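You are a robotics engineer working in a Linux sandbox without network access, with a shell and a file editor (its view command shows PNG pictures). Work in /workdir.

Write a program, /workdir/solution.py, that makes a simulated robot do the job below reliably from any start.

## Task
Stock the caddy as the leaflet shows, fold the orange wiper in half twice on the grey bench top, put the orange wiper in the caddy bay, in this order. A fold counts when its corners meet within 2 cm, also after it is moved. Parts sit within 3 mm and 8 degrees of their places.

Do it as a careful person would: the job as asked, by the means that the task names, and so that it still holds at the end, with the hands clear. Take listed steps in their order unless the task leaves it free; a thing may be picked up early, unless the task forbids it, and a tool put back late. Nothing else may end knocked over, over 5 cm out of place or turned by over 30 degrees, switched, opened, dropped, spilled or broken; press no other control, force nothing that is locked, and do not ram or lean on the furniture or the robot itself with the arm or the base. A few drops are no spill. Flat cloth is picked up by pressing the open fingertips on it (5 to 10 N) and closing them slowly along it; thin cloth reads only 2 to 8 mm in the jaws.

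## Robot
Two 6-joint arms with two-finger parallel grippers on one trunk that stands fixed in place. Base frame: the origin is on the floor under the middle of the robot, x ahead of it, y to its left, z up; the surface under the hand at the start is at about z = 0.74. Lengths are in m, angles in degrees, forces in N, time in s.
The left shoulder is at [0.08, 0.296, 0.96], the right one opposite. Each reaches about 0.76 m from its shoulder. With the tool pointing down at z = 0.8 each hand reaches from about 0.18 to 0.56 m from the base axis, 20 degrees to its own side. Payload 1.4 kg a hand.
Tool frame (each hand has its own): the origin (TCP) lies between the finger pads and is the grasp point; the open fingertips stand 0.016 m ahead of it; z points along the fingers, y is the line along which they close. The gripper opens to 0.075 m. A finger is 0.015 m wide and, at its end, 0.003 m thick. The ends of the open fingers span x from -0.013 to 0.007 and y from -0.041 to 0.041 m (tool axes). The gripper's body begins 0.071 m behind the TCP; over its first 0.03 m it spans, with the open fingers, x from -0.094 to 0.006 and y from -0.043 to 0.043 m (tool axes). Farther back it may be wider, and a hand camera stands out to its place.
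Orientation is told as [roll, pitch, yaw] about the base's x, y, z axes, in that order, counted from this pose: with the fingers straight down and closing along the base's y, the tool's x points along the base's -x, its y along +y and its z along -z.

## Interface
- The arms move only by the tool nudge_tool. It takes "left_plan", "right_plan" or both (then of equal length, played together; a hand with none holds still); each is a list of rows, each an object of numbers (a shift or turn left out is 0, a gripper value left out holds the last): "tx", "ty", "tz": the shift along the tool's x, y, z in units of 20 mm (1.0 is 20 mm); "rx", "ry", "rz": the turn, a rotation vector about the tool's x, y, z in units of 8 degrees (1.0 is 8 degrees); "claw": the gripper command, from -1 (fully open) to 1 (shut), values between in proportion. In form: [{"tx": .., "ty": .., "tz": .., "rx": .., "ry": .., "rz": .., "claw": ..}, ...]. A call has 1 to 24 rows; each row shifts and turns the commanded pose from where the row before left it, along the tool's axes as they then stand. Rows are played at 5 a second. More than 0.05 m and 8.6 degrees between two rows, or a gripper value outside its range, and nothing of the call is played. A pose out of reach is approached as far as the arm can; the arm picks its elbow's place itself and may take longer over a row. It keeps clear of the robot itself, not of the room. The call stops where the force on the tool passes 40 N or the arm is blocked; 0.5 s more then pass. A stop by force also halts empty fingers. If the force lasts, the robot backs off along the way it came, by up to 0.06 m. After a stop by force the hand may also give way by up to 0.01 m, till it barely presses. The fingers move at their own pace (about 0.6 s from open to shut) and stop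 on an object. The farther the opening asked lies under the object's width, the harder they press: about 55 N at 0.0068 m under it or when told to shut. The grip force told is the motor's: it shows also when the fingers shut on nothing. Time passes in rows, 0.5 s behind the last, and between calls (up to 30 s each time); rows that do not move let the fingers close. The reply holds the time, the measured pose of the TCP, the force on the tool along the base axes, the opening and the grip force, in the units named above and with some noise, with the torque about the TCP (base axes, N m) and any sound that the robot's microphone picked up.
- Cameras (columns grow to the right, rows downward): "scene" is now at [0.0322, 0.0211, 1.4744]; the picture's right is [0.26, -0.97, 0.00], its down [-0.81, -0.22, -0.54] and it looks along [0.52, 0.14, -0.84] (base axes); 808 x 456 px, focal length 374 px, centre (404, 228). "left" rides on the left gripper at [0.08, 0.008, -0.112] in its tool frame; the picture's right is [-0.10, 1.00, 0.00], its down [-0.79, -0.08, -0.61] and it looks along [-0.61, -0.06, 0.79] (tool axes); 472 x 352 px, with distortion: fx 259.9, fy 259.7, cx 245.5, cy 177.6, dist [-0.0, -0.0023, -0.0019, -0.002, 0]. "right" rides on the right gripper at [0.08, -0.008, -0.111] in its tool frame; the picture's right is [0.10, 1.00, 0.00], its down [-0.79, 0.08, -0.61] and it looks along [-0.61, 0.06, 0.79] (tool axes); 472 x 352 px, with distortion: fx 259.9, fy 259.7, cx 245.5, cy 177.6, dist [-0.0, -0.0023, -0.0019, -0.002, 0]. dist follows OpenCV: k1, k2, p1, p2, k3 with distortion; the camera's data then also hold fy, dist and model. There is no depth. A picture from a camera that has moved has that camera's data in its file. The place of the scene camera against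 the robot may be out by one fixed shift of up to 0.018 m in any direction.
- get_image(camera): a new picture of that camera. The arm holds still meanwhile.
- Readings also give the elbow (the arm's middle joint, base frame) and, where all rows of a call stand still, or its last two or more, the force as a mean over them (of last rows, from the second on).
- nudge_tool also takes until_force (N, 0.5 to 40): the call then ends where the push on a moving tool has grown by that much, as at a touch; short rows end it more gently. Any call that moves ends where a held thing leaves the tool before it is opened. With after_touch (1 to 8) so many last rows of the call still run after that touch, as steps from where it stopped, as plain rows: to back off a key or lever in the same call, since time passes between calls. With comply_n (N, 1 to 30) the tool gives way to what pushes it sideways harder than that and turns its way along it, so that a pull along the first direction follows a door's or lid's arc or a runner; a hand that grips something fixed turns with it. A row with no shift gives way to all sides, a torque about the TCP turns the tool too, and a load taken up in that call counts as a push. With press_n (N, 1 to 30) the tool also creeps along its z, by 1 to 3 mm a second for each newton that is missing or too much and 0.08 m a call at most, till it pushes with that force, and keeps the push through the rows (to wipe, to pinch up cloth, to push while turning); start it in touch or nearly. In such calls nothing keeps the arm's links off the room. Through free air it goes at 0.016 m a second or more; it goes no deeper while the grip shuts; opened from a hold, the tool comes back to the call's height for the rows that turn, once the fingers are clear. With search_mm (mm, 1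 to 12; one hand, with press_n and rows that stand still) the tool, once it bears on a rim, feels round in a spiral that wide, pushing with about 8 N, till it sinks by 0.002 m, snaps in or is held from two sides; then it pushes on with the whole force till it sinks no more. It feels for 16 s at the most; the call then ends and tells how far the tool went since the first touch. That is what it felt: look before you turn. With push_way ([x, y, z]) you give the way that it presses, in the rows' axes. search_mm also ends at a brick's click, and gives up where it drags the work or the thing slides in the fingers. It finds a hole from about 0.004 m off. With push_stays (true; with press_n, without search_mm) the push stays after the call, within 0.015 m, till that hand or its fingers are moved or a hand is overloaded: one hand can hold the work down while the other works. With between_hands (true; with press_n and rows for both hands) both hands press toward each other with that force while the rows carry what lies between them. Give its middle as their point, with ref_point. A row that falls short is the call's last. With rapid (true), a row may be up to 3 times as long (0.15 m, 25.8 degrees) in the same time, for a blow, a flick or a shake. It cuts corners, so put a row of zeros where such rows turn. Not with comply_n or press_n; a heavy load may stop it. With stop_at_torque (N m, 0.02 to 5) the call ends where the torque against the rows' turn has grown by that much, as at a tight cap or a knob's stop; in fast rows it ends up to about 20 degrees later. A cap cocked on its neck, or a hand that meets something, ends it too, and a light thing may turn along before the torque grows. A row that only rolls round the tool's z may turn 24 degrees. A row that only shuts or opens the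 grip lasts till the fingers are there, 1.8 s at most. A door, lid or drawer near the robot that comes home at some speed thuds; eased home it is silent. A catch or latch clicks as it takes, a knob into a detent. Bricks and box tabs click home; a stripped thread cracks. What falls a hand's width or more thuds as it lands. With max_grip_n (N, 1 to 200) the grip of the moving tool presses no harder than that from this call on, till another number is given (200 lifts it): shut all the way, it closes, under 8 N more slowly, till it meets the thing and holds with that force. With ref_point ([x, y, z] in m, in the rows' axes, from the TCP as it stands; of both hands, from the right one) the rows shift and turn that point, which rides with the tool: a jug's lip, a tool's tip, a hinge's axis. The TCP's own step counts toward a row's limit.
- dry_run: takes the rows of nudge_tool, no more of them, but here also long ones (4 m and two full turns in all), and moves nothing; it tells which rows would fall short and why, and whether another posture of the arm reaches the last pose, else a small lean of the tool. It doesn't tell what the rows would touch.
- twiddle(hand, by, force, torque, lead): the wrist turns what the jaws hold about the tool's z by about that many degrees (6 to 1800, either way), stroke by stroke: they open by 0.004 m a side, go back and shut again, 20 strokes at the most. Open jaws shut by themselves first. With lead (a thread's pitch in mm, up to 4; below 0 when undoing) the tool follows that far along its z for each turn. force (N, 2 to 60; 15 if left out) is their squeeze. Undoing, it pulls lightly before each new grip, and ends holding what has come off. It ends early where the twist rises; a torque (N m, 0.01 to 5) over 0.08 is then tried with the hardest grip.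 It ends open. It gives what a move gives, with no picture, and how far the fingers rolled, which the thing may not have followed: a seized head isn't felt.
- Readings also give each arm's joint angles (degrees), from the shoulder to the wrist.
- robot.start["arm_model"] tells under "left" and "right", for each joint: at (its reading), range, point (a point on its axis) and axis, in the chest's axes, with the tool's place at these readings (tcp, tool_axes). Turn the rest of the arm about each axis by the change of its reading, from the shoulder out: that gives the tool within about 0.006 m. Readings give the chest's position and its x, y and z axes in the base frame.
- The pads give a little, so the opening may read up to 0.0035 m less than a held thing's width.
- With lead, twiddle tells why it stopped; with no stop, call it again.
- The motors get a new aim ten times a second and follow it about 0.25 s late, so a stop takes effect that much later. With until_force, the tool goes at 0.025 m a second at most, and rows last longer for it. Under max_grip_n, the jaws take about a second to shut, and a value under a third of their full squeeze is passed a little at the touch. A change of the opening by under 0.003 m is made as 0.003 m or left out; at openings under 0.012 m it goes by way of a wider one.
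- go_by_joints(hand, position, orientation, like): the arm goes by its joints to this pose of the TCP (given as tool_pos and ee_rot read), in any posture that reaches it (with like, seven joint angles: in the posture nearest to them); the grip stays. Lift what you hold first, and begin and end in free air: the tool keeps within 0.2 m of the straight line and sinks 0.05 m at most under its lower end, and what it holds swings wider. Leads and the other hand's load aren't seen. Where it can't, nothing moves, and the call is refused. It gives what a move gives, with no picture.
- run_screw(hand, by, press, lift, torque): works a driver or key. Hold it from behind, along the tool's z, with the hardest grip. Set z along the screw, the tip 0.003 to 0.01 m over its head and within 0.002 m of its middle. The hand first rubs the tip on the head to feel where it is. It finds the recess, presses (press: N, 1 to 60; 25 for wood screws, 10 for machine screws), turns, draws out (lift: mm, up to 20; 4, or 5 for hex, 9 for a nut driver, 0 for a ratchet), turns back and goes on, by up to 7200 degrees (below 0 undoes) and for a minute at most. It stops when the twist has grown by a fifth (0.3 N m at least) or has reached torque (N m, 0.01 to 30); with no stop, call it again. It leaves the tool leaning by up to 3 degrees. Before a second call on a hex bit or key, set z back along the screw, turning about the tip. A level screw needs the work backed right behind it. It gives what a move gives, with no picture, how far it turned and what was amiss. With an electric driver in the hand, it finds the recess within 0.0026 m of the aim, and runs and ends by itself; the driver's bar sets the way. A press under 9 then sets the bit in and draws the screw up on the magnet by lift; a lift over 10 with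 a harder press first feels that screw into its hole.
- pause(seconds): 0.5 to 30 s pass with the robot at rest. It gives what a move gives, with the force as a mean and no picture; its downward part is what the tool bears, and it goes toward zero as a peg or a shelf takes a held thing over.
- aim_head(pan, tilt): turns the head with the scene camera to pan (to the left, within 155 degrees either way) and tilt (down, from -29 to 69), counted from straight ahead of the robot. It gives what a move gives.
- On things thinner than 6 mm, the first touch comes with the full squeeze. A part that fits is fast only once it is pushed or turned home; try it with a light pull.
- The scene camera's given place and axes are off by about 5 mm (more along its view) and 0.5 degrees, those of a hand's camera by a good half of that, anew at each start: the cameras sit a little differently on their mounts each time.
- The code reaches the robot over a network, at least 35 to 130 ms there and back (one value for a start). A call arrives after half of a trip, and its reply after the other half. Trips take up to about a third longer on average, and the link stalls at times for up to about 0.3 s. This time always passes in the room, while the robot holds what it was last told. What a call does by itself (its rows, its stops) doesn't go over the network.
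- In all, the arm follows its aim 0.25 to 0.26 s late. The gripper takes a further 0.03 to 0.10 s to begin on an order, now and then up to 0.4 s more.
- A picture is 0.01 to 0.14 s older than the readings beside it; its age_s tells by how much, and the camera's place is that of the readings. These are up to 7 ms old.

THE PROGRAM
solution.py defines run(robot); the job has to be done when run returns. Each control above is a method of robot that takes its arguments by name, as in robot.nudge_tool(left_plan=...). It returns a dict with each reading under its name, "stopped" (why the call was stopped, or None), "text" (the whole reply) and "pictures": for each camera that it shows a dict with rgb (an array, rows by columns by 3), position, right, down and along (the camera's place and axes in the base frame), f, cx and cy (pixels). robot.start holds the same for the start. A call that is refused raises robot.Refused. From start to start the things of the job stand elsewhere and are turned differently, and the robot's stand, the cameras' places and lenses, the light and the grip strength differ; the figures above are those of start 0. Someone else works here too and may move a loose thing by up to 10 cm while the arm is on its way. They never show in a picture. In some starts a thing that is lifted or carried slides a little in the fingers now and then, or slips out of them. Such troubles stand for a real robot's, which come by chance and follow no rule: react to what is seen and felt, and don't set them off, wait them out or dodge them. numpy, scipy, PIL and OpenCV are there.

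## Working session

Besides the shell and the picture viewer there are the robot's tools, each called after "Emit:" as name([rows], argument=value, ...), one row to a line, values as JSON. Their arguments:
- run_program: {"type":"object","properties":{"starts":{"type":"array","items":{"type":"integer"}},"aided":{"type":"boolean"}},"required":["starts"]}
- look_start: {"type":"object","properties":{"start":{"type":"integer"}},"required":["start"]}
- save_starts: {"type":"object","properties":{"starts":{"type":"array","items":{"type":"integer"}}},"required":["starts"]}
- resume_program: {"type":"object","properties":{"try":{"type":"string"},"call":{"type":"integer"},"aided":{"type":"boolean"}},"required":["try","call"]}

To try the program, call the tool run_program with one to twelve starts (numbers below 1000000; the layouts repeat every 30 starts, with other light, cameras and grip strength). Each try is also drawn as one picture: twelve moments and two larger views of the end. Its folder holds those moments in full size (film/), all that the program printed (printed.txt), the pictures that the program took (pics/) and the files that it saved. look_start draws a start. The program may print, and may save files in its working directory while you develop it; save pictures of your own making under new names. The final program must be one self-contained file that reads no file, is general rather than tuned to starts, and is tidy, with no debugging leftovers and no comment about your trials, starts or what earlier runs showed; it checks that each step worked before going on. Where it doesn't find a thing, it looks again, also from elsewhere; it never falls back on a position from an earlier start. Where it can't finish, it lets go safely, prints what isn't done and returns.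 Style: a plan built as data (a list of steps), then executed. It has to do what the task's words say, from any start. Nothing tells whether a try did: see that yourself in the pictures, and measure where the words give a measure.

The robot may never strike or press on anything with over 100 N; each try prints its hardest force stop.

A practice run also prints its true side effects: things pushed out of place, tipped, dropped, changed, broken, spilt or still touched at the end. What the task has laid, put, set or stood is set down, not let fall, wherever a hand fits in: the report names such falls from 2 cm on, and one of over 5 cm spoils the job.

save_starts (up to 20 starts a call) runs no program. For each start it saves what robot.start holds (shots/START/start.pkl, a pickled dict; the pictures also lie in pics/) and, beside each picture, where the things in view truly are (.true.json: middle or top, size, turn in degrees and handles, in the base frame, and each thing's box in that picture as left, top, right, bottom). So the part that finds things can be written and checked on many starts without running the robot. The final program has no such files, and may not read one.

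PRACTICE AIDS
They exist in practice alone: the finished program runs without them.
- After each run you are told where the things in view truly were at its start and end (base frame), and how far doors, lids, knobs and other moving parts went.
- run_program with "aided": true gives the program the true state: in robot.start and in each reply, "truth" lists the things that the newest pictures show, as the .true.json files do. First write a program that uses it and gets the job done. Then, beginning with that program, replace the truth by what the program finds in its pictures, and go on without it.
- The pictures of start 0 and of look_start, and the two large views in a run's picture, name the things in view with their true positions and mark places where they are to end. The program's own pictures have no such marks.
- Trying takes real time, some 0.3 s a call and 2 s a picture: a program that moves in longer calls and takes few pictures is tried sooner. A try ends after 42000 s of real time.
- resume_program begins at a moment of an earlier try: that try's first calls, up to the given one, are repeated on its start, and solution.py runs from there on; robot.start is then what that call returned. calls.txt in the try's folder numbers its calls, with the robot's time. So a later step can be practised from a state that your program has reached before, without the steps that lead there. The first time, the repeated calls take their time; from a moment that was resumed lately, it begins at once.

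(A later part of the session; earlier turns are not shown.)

Emit:
run_program(starts=[25,10,22,5,6,15,0,1,2,3,4,7], aided=true)

```text
start 25: the program ran to its end; ended at 550 s after 278 calls; force stops 0; side effects: none; picture: runs/105_start25/film.png
truly, at the start (base frame, m): oil bottle middle [0.507, 0.265, 0.784], turned -85.0 degrees; spirit bottle middle [0.41, 0.229, 0.778], turned -69.0 degrees; grease pot middle [0.462, 0.385, 0.764], turned 4.0 degrees; polish bottle middle [0.58, 0.252, 0.774], turned -128.0 degrees; swab tube middle [0.555, 0.142, 0.78], turned 46.0 degrees; brass brush middle [0.453, 0.217, 0.781], turned -90.0 degrees; go gauge middle [0.301, 0.254, 0.773], turned -85.0 degrees; loupe middle [0.197, 0.29, 0.761], turned 62.0 degrees; no-go gauge middle [0.254, 0.328, 0.773], turned -67.0 degrees; bristle brush middle [0.225, 0.215, 0.781], turned -93.0 degrees; orange wiper middle [0.373, -0.197, 0.763], its own corners [[0.375, -0.222, 0.741], [0.304, -0.263, 0.741], [0.411, -0.177, 0.748], [0.425, -0.092, 0.741]], 23% lying open; grey bench top top [0.498, -0.16, 0.74], turned -90.0 degrees; caddy bay top [0.298, 0.055, 0.744], turned -90.0 degrees; care caddy middle [0.348, 0.055, 0.752], turned -90.0 degrees; leaflet middle [0.707, -0.02, 0.873], turned -88.0 degrees
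truly, at the end (base frame, m): oil bottle middle [0.507, 0.265, 0.784], turned -85.0 degrees; spirit bottle middle [0.41, 0.229, 0.778], turned -69.0 degrees; grease pot middle [0.462, 0.385, 0.764], turned 4.0 degrees; polish bottle middle [0.58, 0.252, 0.774], turned -128.0 degrees; swab tube middle [0.555, 0.142, 0.78], turned 46.0 degrees; brass brush middle [0.453, 0.217, 0.781], turned -90.0 degrees; go gauge middle [0.301, 0.254, 0.773], turned -85.0 degrees; loupe middle [0.197, 0.29, 0.761], turned 62.0 degrees; no-go gauge middle [0.254, 0.328, 0.773], turned -67.0 degrees; bristle brush middle [0.225, 0.215, 0.781], turned -93.0 degrees; orange wiper middle [0.547, -0.191, 0.752], its own corners [[0.552, -0.311, 0.753], [0.402, -0.252, 0.761], [0.543, -0.089, 0.767], [0.53, -0.113, 0.753]], 39% lying open; grey bench top top [0.498, -0.16, 0.74], turned -90.0 degrees; caddy bay top [0.298, 0.055, 0.744], turned -90.0 degrees

start 10: the program ran to its end; ended at 649 s after 344 calls; force stops 0; side effects: none; picture: runs/105_start10/film.png
truly, at the start (base frame, m): oil bottle middle [0.657, 0.218, 0.784], turned -141.0 degrees; spirit bottle middle [0.432, 0.379, 0.778], turned 60.0 degrees; grease pot middle [0.621, 0.282, 0.764], turned 175.0 degrees; polish bottle middle [0.462, 0.266, 0.774], turned -141.0 degrees; brass brush middle [0.516, 0.292, 0.781], turned -58.0 degrees; go gauge middle [0.35, 0.187, 0.773], turned -100.0 degrees; loupe middle [0.541, 0.198, 0.761], turned 136.0 degrees; no-go gauge middle [0.447, 0.313, 0.773], turned -69.0 degrees; bristle brush middle [0.448, 0.192, 0.781], turned -62.0 degrees; orange wiper middle [0.545, -0.233, 0.762], its own corners [[0.55, -0.249, 0.741], [0.5, -0.331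, 0.749], [0.569, -0.22, 0.741], [0.552, -0.126, 0.741]], 21% lying open; grey bench top top [0.648, -0.16, 0.74], turned -90.0 degrees; caddy bay top [0.448, 0.055, 0.744], turned -90.0 degrees; care caddy middle [0.498, 0.055, 0.752], turned -90.0 degrees
truly, at the end (base frame, m): oil bottle middle [0.657, 0.218, 0.784], turned -141.0 degrees; spirit bottle middle [0.432, 0.379, 0.778], turned 60.0 degrees; grease pot middle [0.621, 0.282, 0.764], turned 175.0 degrees; polish bottle middle [0.462, 0.266, 0.774], turned -141.0 degrees; swab tube middle [0.716, 0.376, 0.78], turned 49.0 degrees; brass brush middle [0.516, 0.292, 0.781], turned -58.0 degrees; go gauge middle [0.35, 0.187, 0.773], turned -100.0 degrees; loupe middle [0.541, 0.198, 0.761], turned 136.0 degrees; no-go gauge middle [0.447, 0.313, 0.773], turned -69.0 degrees; bristle brush middle [0.448, 0.192, 0.781], turned -62.0 degrees; orange wiper middle [0.574, -0.24, 0.747], its own corners [[0.454, -0.089, 0.741], [0.613, -0.123, 0.751], [0.601, -0.356, 0.742], [0.449, -0.375, 0.754]], 67% lying open; grey bench top top [0.648, -0.16, 0.74], turned -90.0 degrees; caddy bay top [0.448, 0.055, 0.744], turned -90.0 degrees

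start 22: the program ran to its end; ended at 766 s after 391 calls; force stops 0; side effects: none; picture: runs/105_start22/film.png
truly, at the start (base frame, m): oil bottle middle [0.51, 0.236, 0.784], turned -8.0 degrees; spirit bottle middle [0.483, 0.383, 0.778], turned -88.0 degrees; grease pot middle [0.6, 0.145, 0.764], turned -93.0 degrees; polish bottle middle [0.619, 0.246, 0.774], turned 14.0 degrees; swab tube middle [0.284, 0.372, 0.78], turned 147.0 degrees; brass brush middle [0.437, 0.232, 0.781], turned -111.0 degrees; go gauge middle [0.317, 0.189, 0.773], turned -103.0 degrees; loupe middle [0.303, 0.226, 0.761], turned 92.0 degrees; no-go gauge middle [0.312, 0.273, 0.773], turned -71.0 degrees; bristle brush middle [0.441, 0.19, 0.781], turned -72.0 degrees; orange wiper middle [0.458, -0.279, 0.765], its own corners [[0.468, -0.284, 0.741], [0.403, -0.355, 0.741], [0.501, -0.26, 0.76], [0.473, -0.17, 0.741]], 19% lying open; grey bench top top [0.548, -0.16, 0.74], turned -90.0 degrees; caddy bay top [0.348, 0.055, 0.744], turned -90.0 degrees; care caddy middle [0.398, 0.055, 0.752], turned -90.0 degrees
truly, at the end (base frame, m): oil bottle middle [0.51, 0.236, 0.784], turned -8.0 degrees; spirit bottle middle [0.483, 0.383, 0.778], turned -88.0 degrees; grease pot middle [0.6, 0.145, 0.764], turned -93.0 degrees; polish bottle middle [0.619, 0.246, 0.774], turned 14.0 degrees; swab tube middle [0.284, 0.372, 0.78], turned 147.0 degrees; brass brush middle [0.437, 0.232, 0.781], turned -111.0 degrees; go gauge middle [0.317, 0.189, 0.773], turned -103.0 degrees; loupe middle [0.303, 0.226, 0.761], turned 92.0 degrees; no-go gauge middle [0.312, 0.273, 0.773], turned -71.0 degrees; bristle brush middle [0.441, 0.19, 0.781], turned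 -72.0 degrees; orange wiper middle [0.558, -0.291, 0.751], its own corners [[0.552, -0.364, 0.752], [0.433, -0.404, 0.754], [0.561, -0.357, 0.78], [0.55, -0.117, 0.747]], 34% lying open; grey bench top top [0.548, -0.16, 0.74], turned -90.0 degrees; caddy bay top [0.348, 0.055, 0.744], turned -90.0 degrees

start 5: the program ran to its end; ended at 528 s after 275 calls; force stops 0; side effects: none; picture: runs/105_start5/film.png
truly, at the start (base frame, m): oil bottle middle [0.484, 0.358, 0.784], turned 125.0 degrees; spirit bottle middle [0.522, 0.534, 0.778], turned -100.0 degrees; grease pot middle [0.558, 0.401, 0.764], turned -142.0 degrees; polish bottle middle [0.389, 0.493, 0.774], turned 100.0 degrees; swab tube middle [0.729, 0.411, 0.78], turned -170.0 degrees; brass brush middle [0.505, 0.45, 0.781], turned -93.0 degrees; go gauge middle [0.408, 0.442, 0.773], turned -98.0 degrees; loupe middle [0.614, 0.388, 0.761], turned 88.0 degrees; no-go gauge middle [0.298, 0.451, 0.773], turned -85.0 degrees; bristle brush middle [0.367, 0.337, 0.781], turned -95.0 degrees; orange wiper middle [0.541, -0.046, 0.763], its own corners [[0.544, -0.053, 0.743], [0.485, -0.125, 0.741], [0.559, -0.022, 0.741], [0.564, 0.069, 0.741]], 24% lying open; caddy bay top [0.398, 0.205, 0.744], turned -90.0 degrees; care caddy middle [0.448, 0.205, 0.752], turned -90.0 degrees
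truly, at the end (base frame, m): oil bottle middle [0.484, 0.358, 0.784], turned 125.0 degrees; spirit bottle middle [0.522, 0.534, 0.778], turned -100.0 degrees; grease pot middle [0.558, 0.401, 0.764], turned -142.0 degrees; polish bottle middle [0.389, 0.493, 0.774], turned 100.0 degrees; swab tube middle [0.729, 0.411, 0.78], turned -170.0 degrees; brass brush middle [0.505, 0.45, 0.781], turned -93.0 degrees; go gauge middle [0.408, 0.442, 0.773], turned -98.0 degrees; loupe middle [0.614, 0.388, 0.761], turned 88.0 degrees; no-go gauge middle [0.298, 0.451, 0.773], turned -85.0 degrees; bristle brush middle [0.367, 0.337, 0.781], turned -95.0 degrees; orange wiper middle [0.564, -0.17, 0.753], its own corners [[0.388, -0.193, 0.745], [0.585, -0.246, 0.761], [0.555, -0.016, 0.745], [0.56, -0.264, 0.759]], 30% lying open; grey bench top top [0.598, -0.01, 0.74], turned -90.0 degrees; caddy bay top [0.398, 0.205, 0.744], turned -90.0 degrees; care caddy middle [0.448, 0.205, 0.752], turned -90.0 degrees

start 6: the program ran to its end; ended at 539 s after 278 calls; force stops 0; side effects: none; picture: runs/105_start6/film.png
truly, at the start (base frame, m): oil bottle middle [0.556, 0.306, 0.784], turned 54.0 degrees; spirit bottle middle [0.795, 0.426, 0.778], turned -130.0 degrees; grease pot middle [0.399, 0.462, 0.764], turned -112.0 degrees; polish bottle middle [0.328, 0.315, 0.774], turned -159.0 degrees; swab tube middle [0.443, 0.383, 0.78], turned 158.0 degrees; brass brush middle [0.502, 0.376, 0.781], turned -59.0 degrees; go gauge middle [0.495, 0.333, 0.773], turned -95.0 degrees; loupe middle [0.649, 0.418, 0.761], turned 76.0 degrees; no-go gauge middle [0.351, 0.364, 0.773], turned -58.0 degrees; bristle brush middle [0.405, 0.322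, 0.781], turned -78.0 degrees; orange wiper middle [0.6, -0.101, 0.763], its own corners [[0.59, -0.102, 0.742], [0.541, -0.19, 0.746], [0.63, -0.075, 0.759], [0.63, 0.018, 0.744]], 25% lying open; caddy bay top [0.448, 0.155, 0.744], turned -90.0 degrees; care caddy middle [0.498, 0.155, 0.752], turned -90.0 degrees
truly, at the end (base frame, m): oil bottle middle [0.556, 0.306, 0.784], turned 54.0 degrees; spirit bottle middle [0.795, 0.426, 0.778], turned -130.0 degrees; grease pot middle [0.399, 0.462, 0.764], turned -112.0 degrees; polish bottle middle [0.328, 0.315, 0.774], turned -159.0 degrees; swab tube middle [0.443, 0.383, 0.78], turned 158.0 degrees; brass brush middle [0.502, 0.376, 0.781], turned -59.0 degrees; go gauge middle [0.495, 0.333, 0.773], turned -95.0 degrees; loupe middle [0.649, 0.418, 0.761], turned 76.0 degrees; no-go gauge middle [0.351, 0.364, 0.773], turned -58.0 degrees; bristle brush middle [0.405, 0.322, 0.781], turned -78.0 degrees; orange wiper middle [0.445, -0.172, 0.746], its own corners [[0.604, -0.104, 0.741], [0.335, -0.012, 0.741], [0.31, -0.286, 0.742], [0.489, -0.288, 0.741]], 75% lying open; grey bench top top [0.648, -0.06, 0.74], turned -90.0 degrees; caddy bay top [0.448, 0.155, 0.744], turned -90.0 degrees

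start 15: the program ran to its end; ended at 563 s after 284 calls; force stops 0; side effects: none; picture: runs/105_start15/film.png
truly, at the start (base frame, m): oil bottle middle [0.523, 0.217, 0.784], turned 109.0 degrees; spirit bottle middle [0.594, 0.31, 0.778], turned -38.0 degrees; grease pot middle [0.623, 0.209, 0.764], turned -127.0 degrees; polish bottle middle [0.395, 0.28, 0.774], turned 78.0 degrees; swab tube middle [0.46, 0.299, 0.78], turned -11.0 degrees; brass brush middle [0.523, 0.279, 0.781], turned -75.0 degrees; go gauge middle [0.341, 0.217, 0.773], turned -99.0 degrees; loupe middle [0.345, 0.321, 0.761], turned -153.0 degrees; no-go gauge middle [0.343, 0.267, 0.773], turned -120.0 degrees; bristle brush middle [0.425, 0.228, 0.781], turned -87.0 degrees; orange wiper middle [0.539, -0.325, 0.765], its own corners [[0.526, -0.315, 0.741], [0.492, -0.413, 0.741], [0.579, -0.31, 0.741], [0.567, -0.213, 0.748]], 19% lying open; grey bench top top [0.598, -0.16, 0.74], turned -90.0 degrees; caddy bay top [0.398, 0.055, 0.744], turned -90.0 degrees; care caddy middle [0.448, 0.055, 0.752], turned -90.0 degrees
truly, at the end (base frame, m): oil bottle middle [0.523, 0.217, 0.784], turned 109.0 degrees; spirit bottle middle [0.594, 0.31, 0.778], turned -38.0 degrees; grease pot middle [0.623, 0.209, 0.764], turned -127.0 degrees; polish bottle middle [0.395, 0.28, 0.774], turned 78.0 degrees; swab tube middle [0.46, 0.299, 0.78], turned -11.0 degrees; brass brush middle [0.523, 0.279, 0.781], turned -75.0 degrees; go gauge middle [0.341, 0.217, 0.773], turned -99.0 degrees; loupe middle [0.345, 0.321, 0.761], turned -153.0 degrees; no-go gauge middle [0.343, 0.267, 0.773], turned -120.0 degrees; bristle brush middle [0.425, 0.228,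 0.781], turned -87.0 degrees; orange wiper middle [0.386, -0.223, 0.743], its own corners [[0.461, -0.079, 0.741], [0.447, -0.376, 0.741], [0.453, -0.365, 0.742], [0.444, -0.073, 0.746]], 50% lying open; grey bench top top [0.598, -0.16, 0.74], turned -90.0 degrees; caddy bay top [0.398, 0.055, 0.744], turned -90.0 degrees

start 0: the program ran to its end; ended at 569 s after 273 calls; force stops 0; side effects: none; picture: runs/105_start0/film.png
truly, at the start (base frame, m): spirit bottle middle [0.304, 0.44, 0.778], turned 89.0 degrees; grease pot middle [0.709, 0.355, 0.764], turned -65.0 degrees; polish bottle middle [0.298, 0.344, 0.774], turned 88.0 degrees; swab tube middle [0.407, 0.429, 0.78], turned 78.0 degrees; brass brush middle [0.587, 0.288, 0.781], turned -69.0 degrees; go gauge middle [0.465, 0.403, 0.773], turned -94.0 degrees; loupe middle [0.537, 0.34, 0.761], turned -34.0 degrees; no-go gauge middle [0.393, 0.343, 0.773], turned -64.0 degrees; bristle brush middle [0.352, 0.333, 0.781], turned -68.0 degrees; orange wiper middle [0.424, -0.151, 0.764], its own corners [[0.425, -0.152, 0.741], [0.429, -0.251, 0.747], [0.478, -0.137, 0.753], [0.371, -0.069, 0.741]], 18% lying open; grey bench top top [0.598, -0.06, 0.74], turned -90.0 degrees; caddy bay top [0.398, 0.155, 0.744], turned -90.0 degrees; care caddy middle [0.448, 0.155, 0.752], turned -90.0 degrees
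truly, at the end (base frame, m): oil bottle middle [0.612, 0.344, 0.784], turned -157.0 degrees; spirit bottle middle [0.304, 0.44, 0.778], turned 89.0 degrees; grease pot middle [0.709, 0.355, 0.764], turned -65.0 degrees; polish bottle middle [0.298, 0.344, 0.774], turned 88.0 degrees; swab tube middle [0.407, 0.429, 0.78], turned 78.0 degrees; brass brush middle [0.587, 0.288, 0.781], turned -69.0 degrees; go gauge middle [0.465, 0.403, 0.773], turned -94.0 degrees; loupe middle [0.537, 0.34, 0.761], turned -34.0 degrees; no-go gauge middle [0.393, 0.343, 0.773], turned -64.0 degrees; bristle brush middle [0.352, 0.333, 0.781], turned -68.0 degrees; orange wiper middle [0.536, -0.201, 0.748], its own corners [[0.601, -0.292, 0.752], [0.554, -0.022, 0.766], [0.54, -0.279, 0.745], [0.369, -0.309, 0.749]], 43% lying open; grey bench top top [0.598, -0.06, 0.74], turned -90.0 degrees; caddy bay top [0.398, 0.155, 0.744], turned -90.0 degrees

start 1: the program ran to its end; ended at 653 s after 310 calls; force stops 0; side effects: none; picture: runs/105_start1/film.png
truly, at the start (base frame, m): oil bottle middle [0.482, 0.333, 0.784], turned 59.0 degrees; grease pot middle [0.513, 0.272, 0.764], turned -103.0 degrees; polish bottle middle [0.621, 0.205, 0.774], turned 28.0 degrees; swab tube middle [0.294, 0.373, 0.78], turned 173.0 degrees; brass brush middle [0.423, 0.301, 0.781], turned -76.0 degrees; go gauge middle [0.285, 0.298, 0.773], turned -120.0 degrees; loupe middle [0.555, 0.34, 0.761], turned -21.0 degrees; no-go gauge middle [0.323, 0.33, 0.773], turned -71.0 degrees; bristle brush middle [0.371, 0.283, 0.781], turned -89.0 degrees; orange wiper middle [0.482, -0.222, 0.766], its own corners [[0.471, -0.211, 0.741], [0.436, -0.305, 0.741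], [0.522, -0.212, 0.741], [0.487, -0.108, 0.741]], 19% lying open; grey bench top top [0.548, -0.11, 0.74], turned -90.0 degrees; caddy bay top [0.348, 0.105, 0.744], turned -90.0 degrees; care caddy middle [0.398, 0.105, 0.752], turned -90.0 degrees
truly, at the end (base frame, m): oil bottle middle [0.482, 0.333, 0.784], turned 59.0 degrees; spirit bottle middle [0.641, 0.359, 0.778], turned -139.0 degrees; grease pot middle [0.513, 0.272, 0.764], turned -103.0 degrees; polish bottle middle [0.621, 0.205, 0.774], turned 28.0 degrees; swab tube middle [0.294, 0.373, 0.78], turned 173.0 degrees; brass brush middle [0.423, 0.301, 0.781], turned -76.0 degrees; go gauge middle [0.285, 0.298, 0.773], turned -120.0 degrees; loupe middle [0.555, 0.34, 0.761], turned -21.0 degrees; no-go gauge middle [0.323, 0.33, 0.773], turned -71.0 degrees; bristle brush middle [0.371, 0.283, 0.781], turned -89.0 degrees; orange wiper middle [0.5, -0.206, 0.744], its own corners [[0.343, -0.093, 0.741], [0.549, -0.06, 0.744], [0.546, -0.316, 0.76], [0.393, -0.367, 0.748]], 78% lying open; grey bench top top [0.548, -0.11, 0.74], turned -90.0 degrees; caddy bay top [0.348, 0.105, 0.744], turned -90.0 degrees

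start 2: the program ran to its end; ended at 564 s after 278 calls; force stops 0; side effects: none; picture: runs/105_start2/film.png
truly, at the start (base frame, m): oil bottle middle [0.673, 0.097, 0.784], turned -25.0 degrees; spirit bottle middle [0.434, 0.396, 0.778], turned 99.0 degrees; grease pot middle [0.646, 0.214, 0.764], turned 51.0 degrees; polish bottle middle [0.497, 0.35, 0.774], turned -48.0 degrees; swab tube middle [0.575, 0.346, 0.78], turned -146.0 degrees; brass brush middle [0.493, 0.302, 0.781], turned -73.0 degrees; go gauge middle [0.363, 0.246, 0.773], turned -62.0 degrees; loupe middle [0.504, 0.241, 0.761], turned 89.0 degrees; no-go gauge middle [0.283, 0.22, 0.773], turned -106.0 degrees; bristle brush middle [0.436, 0.254, 0.781], turned -82.0 degrees; orange wiper middle [0.546, -0.233, 0.764], its own corners [[0.55, -0.258, 0.741], [0.528, -0.312, 0.744], [0.571, -0.208, 0.751], [0.534, -0.111, 0.741]], 25% lying open; grey bench top top [0.598, -0.16, 0.74], turned -90.0 degrees; caddy bay top [0.398, 0.055, 0.744], turned -90.0 degrees; care caddy middle [0.448, 0.055, 0.752], turned -90.0 degrees
truly, at the end (base frame, m): oil bottle middle [0.673, 0.097, 0.784], turned -25.0 degrees; spirit bottle middle [0.434, 0.396, 0.778], turned 99.0 degrees; grease pot middle [0.646, 0.214, 0.764], turned 51.0 degrees; polish bottle middle [0.497, 0.35, 0.774], turned -48.0 degrees; swab tube middle [0.575, 0.346, 0.78], turned -146.0 degrees; brass brush middle [0.493, 0.302, 0.781], turned -73.0 degrees; go gauge middle [0.363, 0.246, 0.773], turned -62.0 degrees; loupe middle [0.504, 0.241, 0.761], turned 89.0 degrees; no-go gauge middle [0.283, 0.22, 0.773], turned -106.0 degrees; bristle brush middle [0.436, 0.254, 0.781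], turned -82.0 degrees; orange wiper middle [0.523, -0.187, 0.748], its own corners [[0.382, -0.309, 0.741], [0.433, -0.092, 0.744], [0.55, -0.096, 0.756], [0.555, -0.257, 0.744]], 56% lying open; grey bench top top [0.598, -0.16, 0.74], turned -90.0 degrees; caddy bay top [0.398, 0.055, 0.744], turned -90.0 degrees

start 3: the program ran to its end; ended at 729 s after 365 calls; force stops 0; side effects: none; picture: runs/105_start3/film.png
truly, at the start (base frame, m): oil bottle middle [0.387, 0.395, 0.784], turned -43.0 degrees; spirit bottle middle [0.698, 0.391, 0.778], turned 142.0 degrees; grease pot middle [0.318, 0.297, 0.764], turned -92.0 degrees; polish bottle middle [0.565, 0.319, 0.774], turned 123.0 degrees; swab tube middle [0.467, 0.314, 0.78], turned 97.0 degrees; brass brush middle [0.62, 0.351, 0.781], turned -60.0 degrees; go gauge middle [0.36, 0.285, 0.773], turned -116.0 degrees; loupe middle [0.678, 0.327, 0.761], turned 93.0 degrees; no-go gauge middle [0.41, 0.291, 0.773], turned -69.0 degrees; bristle brush middle [0.571, 0.239, 0.781], turned -63.0 degrees; orange wiper middle [0.599, -0.229, 0.763], its own corners [[0.594, -0.241, 0.742], [0.592, -0.314, 0.741], [0.639, -0.219, 0.741], [0.57, -0.114, 0.741]], 22% lying open; grey bench top top [0.648, -0.11, 0.74], turned -90.0 degrees; caddy bay top [0.448, 0.105, 0.744], turned -90.0 degrees; care caddy middle [0.498, 0.105, 0.752], turned -90.0 degrees
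truly, at the end (base frame, m): oil bottle middle [0.387, 0.395, 0.784], turned -43.0 degrees; spirit bottle middle [0.698, 0.391, 0.778], turned 142.0 degrees; grease pot middle [0.318, 0.297, 0.764], turned -92.0 degrees; polish bottle middle [0.565, 0.319, 0.774], turned 123.0 degrees; swab tube middle [0.467, 0.314, 0.78], turned 97.0 degrees; brass brush middle [0.62, 0.351, 0.781], turned -60.0 degrees; go gauge middle [0.36, 0.285, 0.773], turned -116.0 degrees; loupe middle [0.678, 0.327, 0.761], turned 93.0 degrees; no-go gauge middle [0.41, 0.291, 0.773], turned -69.0 degrees; bristle brush middle [0.571, 0.239, 0.781], turned -63.0 degrees; orange wiper middle [0.578, -0.166, 0.745], its own corners [[0.609, -0.306, 0.746], [0.426, -0.235, 0.75], [0.524, 0.004, 0.741], [0.533, -0.116, 0.763]], 62% lying open; grey bench top top [0.648, -0.11, 0.74], turned -90.0 degrees; caddy bay top [0.448, 0.105, 0.744], turned -90.0 degrees

start 4: the program ran to its end; ended at 522 s after 266 calls; force stops 0; side effects: none; picture: runs/105_start4/film.png
truly, at the start (base frame, m): oil bottle middle [0.644, 0.328, 0.784], turned 156.0 degrees; spirit bottle middle [0.38, 0.391, 0.778], turned 57.0 degrees; grease pot middle [0.551, 0.257, 0.764], turned 90.0 degrees; polish bottle middle [0.31, 0.408, 0.774], turned 50.0 degrees; swab tube middle [0.603, 0.235, 0.78], turned -153.0 degrees; brass brush middle [0.478, 0.303, 0.781], turned -66.0 degrees; go gauge middle [0.411, 0.321, 0.773], turned -60.0 degrees; loupe middle [0.293, 0.254, 0.761], turned 95.0 degrees; no-go gauge middle [0.303, 0.348, 0.773], turned -78.0 degrees; bristle brush middle [0.462, 0.245, 0.781], turned -114.0 degrees; orange wiper middle [0.481, -0.258, 0.769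], its own corners [[0.482, -0.264, 0.741], [0.432, -0.335, 0.745], [0.512, -0.3, 0.741], [0.541, -0.16, 0.742]], 18% lying open; grey bench top top [0.598, -0.11, 0.74], turned -90.0 degrees; caddy bay top [0.398, 0.105, 0.744], turned -90.0 degrees; care caddy middle [0.448, 0.105, 0.752], turned -90.0 degrees
truly, at the end (base frame, m): oil bottle middle [0.644, 0.328, 0.784], turned 156.0 degrees; spirit bottle middle [0.38, 0.391, 0.778], turned 57.0 degrees; grease pot middle [0.551, 0.257, 0.764], turned 90.0 degrees; polish bottle middle [0.31, 0.408, 0.774], turned 50.0 degrees; swab tube middle [0.603, 0.235, 0.78], turned -153.0 degrees; brass brush middle [0.478, 0.303, 0.781], turned -66.0 degrees; go gauge middle [0.411, 0.321, 0.773], turned -60.0 degrees; loupe middle [0.293, 0.254, 0.761], turned 95.0 degrees; no-go gauge middle [0.303, 0.348, 0.773], turned -78.0 degrees; bristle brush middle [0.462, 0.245, 0.781], turned -114.0 degrees; orange wiper middle [0.508, -0.177, 0.746], its own corners [[0.57, -0.036, 0.762], [0.412, -0.033, 0.75], [0.359, -0.302, 0.753], [0.551, -0.287, 0.761]], 72% lying open; grey bench top top [0.598, -0.11, 0.74], turned -90.0 degrees; caddy bay top [0.398, 0.105, 0.744], turned -90.0 degrees

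start 7: the program ran to its end; ended at 564 s after 291 calls; force stops 0; side effects: none; picture: runs/105_start7/film.png
truly, at the start (base frame, m): oil bottle middle [0.527, 0.409, 0.784], turned -39.0 degrees; spirit bottle middle [0.327, 0.471, 0.778], turned 145.0 degrees; grease pot middle [0.615, 0.465, 0.764], turned 28.0 degrees; polish bottle middle [0.488, 0.348, 0.774], turned -71.0 degrees; swab tube middle [0.668, 0.354, 0.78], turned -70.0 degrees; brass brush middle [0.418, 0.415, 0.781], turned -82.0 degrees; go gauge middle [0.352, 0.348, 0.773], turned -96.0 degrees; loupe middle [0.531, 0.511, 0.761], turned 18.0 degrees; no-go gauge middle [0.378, 0.454, 0.773], turned -55.0 degrees; bristle brush middle [0.398, 0.359, 0.781], turned -86.0 degrees; orange wiper middle [0.448, -0.138, 0.76], its own corners [[0.449, -0.149, 0.741], [0.394, -0.229, 0.745], [0.455, -0.099, 0.774], [0.455, -0.026, 0.741]], 23% lying open; grey bench top top [0.598, -0.01, 0.74], turned -90.0 degrees; caddy bay top [0.398, 0.205, 0.744], turned -90.0 degrees; care caddy middle [0.448, 0.205, 0.752], turned -90.0 degrees
truly, at the end (base frame, m): oil bottle middle [0.527, 0.409, 0.784], turned -39.0 degrees; spirit bottle middle [0.327, 0.471, 0.778], turned 145.0 degrees; grease pot middle [0.615, 0.465, 0.764], turned 28.0 degrees; polish bottle middle [0.488, 0.348, 0.774], turned -71.0 degrees; swab tube middle [0.668, 0.354, 0.78], turned -70.0 degrees; brass brush middle [0.418, 0.415, 0.781], turned -82.0 degrees; go gauge middle [0.352, 0.348, 0.773], turned -96.0 degrees; loupe middle [0.531, 0.511, 0.761], turned 18.0 degrees; no-go gauge middle [0.378, 0.454, 0.773], turned -55.0 degrees; bristle brush middle [0.398, 0.359, 0.781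], turned -86.0 degrees; orange wiper middle [0.387, -0.14, 0.745], its own corners [[0.428, 0.003, 0.741], [0.455, -0.002, 0.761], [0.447, -0.294, 0.741], [0.445, -0.281, 0.741]], 48% lying open; grey bench top top [0.598, -0.01, 0.74], turned -90.0 degrees; caddy bay top [0.398, 0.205, 0.744], turned -90.0 degrees
```

```bash
cd /workdir/dev; cat > RR.sh <<'EOF'
#!/bin/bash
# RR.sh N : outcome digest of the last N runs
cd /workdir/runs; for R in $(ls | tail -$1); do echo -n "$R: "; python3 - $R <<'PY'
import re,sys
out=[];err=''
for l in open(sys.argv[1]+'/log.txt'):
    m=re.match(r'\[\d+s c(\d+) t([\d.]+)\] (.*)',l)
    if not m: continue
    c,t,x=m.groups()
    e=re.match(r'# (\w+) fold1 err \[([\d. e-]+)\] all ([\d.]+)',x)
    if e: err={'fold1':'/'.join(str(round(1e3*float(v))) for v in e[2].split()),'fold2':str(round(1e3*float(e[3]))),'stow':str(round(1e3*float(e[3])))}.get(e[1],'')
    if x.startswith('TROUBLE'): out.append('!'+' '.join(x.split()[2:])[-22:].replace(' ','_'))
    if x.startswith('RESULT'):
        _,n,ok=x.split(); out.append(('s' if n=='spread' else n)+(f'({err})' if err else '')+('+' if ok=='True' else '-')+(f'c{c}' if ok=='True' else ''))
print(' '.join(out),'t',t)
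PY
done
EOF
chmod +x RR.sh; ./RR.sh 12
```

```text
105_start0: s- s- s- t 568.8
105_start1: !per_does_not_fall_open s- s- t 653.1
105_start10: s- s- s- s- s- s- t 648.7
105_start15: s- s- s- s+c260 fold1(19/13)+c284 t 563.1
105_start2: s- !he_wiper_where_it_lies s- s- t 563.4
105_start22: s- s- s+c221 fold1(18/18)+c246 fold2(240)- s- t 765.7
105_start25: s- s- s- t 549.8
105_start3: s- s- s- s- s- t 728.6
105_start4: s- s- t 521.4
105_start5: s- s+c169 fold1(23/28)- s- t 527.7
105_start6: s+c76 fold1(105/62)- s- s- s- t 539.3
105_start7: s- s- s- s+c267 fold1(34/13)+c291 t 563.5
```

```bash
cd /workdir/dev; cat SS.sh; cat sc.py | head -40; cat cyc.py; for n in 25 10 5 4; do echo == $n; grep -E "# |TROUB|hem cost|far hem|closed \[0" ../runs/105_start$n/log.txt | grep -vE "wiper #|fold1 err" | sed 's/^\[[0-9]*s //; s/np.float64//g' | cut -c1-70 | tr '\n' ';' | cut -c1-2600; echo; done
```

```text
#!/bin/bash
# SS.sh N cols scale : one-line digests of the last N runs + montage
cd /workdir/dev; RS=$(ls ../runs | tail -$1)
for R in $RS; do echo == $R; grep -E "TROUB|hem cost|# drawn|closed \[0|Error|# [a-z]*[0-9]* 0|misfit|gaps|(strip|square|stowed) fold1|width${X:+|$X}" ../runs/$R/log.txt | sed 's/np.float64//g; s/array//g; s/\[\([0-9]*\)s c\([0-9]*\) t[0-9.]*\]//; s/\(hem cost [0-9.inf]*\).*/\1/; s/\(# drawn 0\....\).*/\1/; s/closed/c/; s/\(width 0\....\).*/\1/; s/ \+/ /g' | tr '\n' ';' | cut -c1-${C:-1500}; echo; done; python3 sv.py $2 $3 $RS; date
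from lib import *
import sys,glob
# sc.py RUN n1,n2 cols scale : scene crops round the wiper with true corners
ims=[]; S=float(sys.argv[4]); cols=int(sys.argv[3])
for item in sys.argv[2].split(','):
    run,n=item.split(':') if ':' in item else (sys.argv[1],item)
    v=load_view(glob.glob(f'../runs/{run}*/v{int(n):03d}_*.pkl')[0]); w=v.truth['orange wiper']
    c=v.project(np.array(w['own_corners'])); m=v.project(np.array([w['centre']]))[0].astype(int); R=int(sys.argv[5]) if len(sys.argv)>5 else 70
    im=cv2.getRectSubPix(v.rgb.astype(np.float32),(2*R,2*R),tuple(map(float,m))); im=cv2.resize(im,None,fx=S,fy=S,interpolation=cv2.INTER_CUBIC); im=np.clip(im*1.25,0,255).astype(np.uint8)[...,::-1].copy()
    for k,p in enumerate((c-m+R)*S): cv2.circle(im,tuple(int(x) for x in p),2,[(255,0,0),(0,255,0),(255,255,0),(255,0,255)][k],-1)
    cv2.putText(im,item,(2,14),0,0.5,(0,255,0)); ims.append(im)
while len(ims)%cols: ims.append(ims[0]*0)
cv2.imwrite('../view/v.png',np.vstack([np.hstack(ims[i:i+cols]) for i in range(0,len(ims),cols)]))
import sys,glob,pickle,re
# cyc.py RUN tag,tag -> RUN:n list of scene views with those survey tags
out=[]
for a in sys.argv[1:]:
    R,tags=a.split(':'); tags=tags.split(',')
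    calls={int(m.group(1)):m.group(2) for m in re.finditer(r' c(\d+) t[\d.]+\] # (\w+)',open(f'../runs/{R}/log.txt').read())}
    for f in sorted(glob.glob(f'../runs/{R}/v*_scene.pkl')):
        d=pickle.load(open(f,'rb'))
        if calls.get(d['calls']) in tags: out.append(f"{R}:{int(f.split('/v')[-1][:3])}")
print(','.join(out))
== 25
c3 t4.3] # start 0.02;c3 t4.3] hem cost 9.6 [ 0.4247 -0.0916  0.742 ] [ 0.2941 -0.2551  0.74;c13 t21.4] closed [0.0057];c27 t43.3] closed [0.0076];c39 t63.3] closed [0.0076];c44 t76.7] # drawn 0.21896434727512212;c57 t100.9] closed [0.0016];c63 t115.9] # drawn 0.3400541545792985;c75 t135.7] closed [0.0027];c81 t153.4] # triangle;c92 t168.7] closed [0.0016];c100 t190.4] # spread 0.0445;c100 t190.4] hem cost 9.2 [ 0.4167 -0.1093  0.742 ] [ 0.4244 -0.319   ;c118 t219.3] closed [0.0024];c124 t234.3] # drawn 0.30269074023934006;c138 t261.1] closed [0.0016];c144 t275.6] # drawn 0.3534778929264662;c154 t293.5] closed [0.0022];c160 t310.5] # triangle;c170 t324.9] closed [0.0019];c178 t347.0] # spread 0.0487;c178 t347.0] hem cost 5.2 [ 0.3898 -0.179   0.742 ] [ 0.47   -0.4016  ;c190 t367.3] closed [0.0024];c196 t382.1] # drawn 0.32890320014359775;c208 t405.5] closed [0.0016];c214 t419.9] # drawn 0.34199844591260065;c226 t442.5] closed [0.0032];c241 t472.7] closed [0.0035];c253 t494.9] closed [0.0024];c259 t511.8] # triangle;c271 t528.5] closed [0.0024];c278 t549.8] # spread 0.0358;

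== 10
c3 t4.5] # start 0.0185;c3 t4.5] hem cost 10.0 [ 0.5321 -0.1217  0.742 ] [ 0.5199 -0.3282  0.7;c15 t27.5] closed [0.0025];c21 t42.1] # drawn 0.3756950159611891;c39 t65.5] closed [0.0022];c45 t82.8] # triangle;c57 t99.4] closed [0.002];c64 t121.0] # spread 0.0627;c64 t121.0] hem cost 1.7 [ 0.4329 -0.0714  0.742 ] [ 0.4121 -0.3662  0;c77 t140.1] closed [0.002, 0.002];c91 t169.0] # spread 0.0779;c91 t169.0] far hem 0.0041 0.2929 0.0055 0.0032 0.914;c91 t169.0] far hem 0.0135 0.0305 0.0077 0.0021 0.914;c91 t169.0] hem cost 2.3 [ 0.3306 -0.0904  0.742 ] [ 0.3289 -0.3864  0;c104 t187.5] closed [0.002, 0.002];c118 t215.7] # spread 0.0798;c118 t215.7] far hem 0.0031 0.2946 0.0039 0.0027 0.936;c118 t215.7] far hem 0.0028 0.0304 0.0074 0.0027 0.936;c118 t215.7] hem cost 2.0 [ 0.3241 -0.0959  0.742 ] [ 0.3288 -0.3848  ;c131 t234.6] closed [0.002, 0.002];c145 t262.2] # spread 0.0777;c145 t262.2] far hem 0.0007 0.296 0.0049 0.0037 0.911;c145 t262.2] far hem 0.023 0.0197 0.0008 0.0014 0.911;c145 t262.2] far hem 0.0247 0.023 0.0049 0.0014 0.911;c145 t262.2] hem cost 2.6 [ 0.3306 -0.094   0.742 ] [ 0.3324 -0.3867  ;c155 t284.7] closed [0.0025];c161 t299.3] # drawn 0.38352562471771817;c171 t316.1] closed [0.0];c185 t342.0] closed [0.0022];c191 t358.3] # triangle;c202 t373.3] closed [0.004];c215 t393.7] closed [0.0045];c230 t416.6] closed [0.0025];c238 t439.0] # spread 0.0267;c238 t439.0] hem cost 9.7 [ 0.6232 -0.0939  0.742 ] [ 0.4789 -0.3909  ;c250 t457.6] closed [0.0];c263 t479.4] closed [0.0022];c269 t494.0] # drawn 0.24630351914895376;c283 t521.0] closed [0.002];c289 t535.4] # drawn 0.2529150291221343;c303 t561.3] closed [0.002];c308 t574.4] # drawn 0.3348496338442647;c320 t595.4] closed [0.002];c326 t612.6] # triangle;c337 t627.5] closed [0.002];c344 t648.7] # spread 0.0616;

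== 5
c3 t4.1] # start 0.0211;c3 t4.1] hem cost 11.3 [0.5789 0.069  0.742 ] [ 0.465  -0.1257  0.742 ;c14 t23.6] closed [0.0042];c28 t45.6] closed [0.0028];c34 t60.4] # drawn 0.27295833400209624;c48 t88.0] closed [0.0021];c54 t102.7] # drawn 0.31754167235809677;c68 t133.2] closed [0.0035];c81 t156.5] closed [0.0024];c86 t169.9] # drawn 0.2781178315084607;c100 t197.0] closed [0.0024];c106 t211.7] # drawn 0.31732461854431354;c116 t230.0] closed [0.0021];c122 t246.7] # triangle;c134 t263.0] closed [0.0028];c142 t284.6] # spread 0.0603;c142 t284.6] hem cost 2.0 [ 0.4194 -0.0064  0.742 ] [ 0.3922 -0.2959  ;c155 t303.3] closed [0.0021, 0.0021];c169 t331.5] # spread 0.0861;c169 t331.5] far hem 0.0036 0.2993 0.0024 0.0021 1.01;c169 t331.5] far hem 0.0038 0.0056 0.0057 0.0039 1.01;c169 t331.5] far hem 0.0036 0.2993 0.0024 0.0021 1.01;c169 t331.5] far hem 0.0038 0.0056 0.0057 0.0039 1.01;c181 t352.0] closed [0.0021, 0.0021];c193 t375.7] # fold1 0.0466;c193 t375.7] hem cost 2.3 [0.3284 0.0085 0.742 ] [ 0.3042 -0.2934  0.7;c205 t394.0] closed [0.0018];c210 t407.2] # drawn 0.3463015582405693;c222 t428.3] closed [0.0024];c228 t445.8] # triangle;c240 t462.2] closed [0.0042];c253 t483.8] closed [0.0038];c267 t505.8] closed [0.0028];c275 t527.7] # spread 0.0276;

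== 4
c51 t95.7] # start 0.0194;c51 t95.7] hem cost 9.6 [ 0.5129 -0.1462  0.742 ] [ 0.4197 -0.3397  0.;c64 t124.6] closed [0.0081];c77 t146.5] closed [0.004];c91 t168.6] closed [0.0051];c97 t183.6] # drawn 0.2994754449383933;c110 t209.4] closed [0.0002];c124 t233.9] closed [0.0022];c130 t248.8] # drawn 0.3396229602818639;c142 t269.4] closed [0.002];c148 t286.2] # triangle;c159 t301.9] closed [0.0033];c172 t322.9] closed [0.0033];c185 t344.7] closed [0.0042];c193 t366.4] # spread 0.03;c193 t366.4] hem cost 6.9 [ 0.6123 -0.0769  0.742 ] [ 0.4345 -0.3046  ;c204 t386.2] closed [0.0018];c210 t402.4] # drawn 0.29789850287999653;c224 t432.7] closed [0.0022];c230 t447.5] # drawn 0.36401795545503446;c242 t467.2] closed [0.0024];c248 t484.4] # triangle;c258 t499.2] closed [0.0022];c266 t521.4] # spread 0.0653;
```

```bash
cd /workdir/dev; python3 sc.py x $(python3 cyc.py 105_start25:drawn,triangle,spread 105_start10:drawn,triangle,spread 105_start5:drawn,triangle,spread,fold1 105_start4:drawn,triangle,spread) 10 0.7 115
```

```text
(no output)
```

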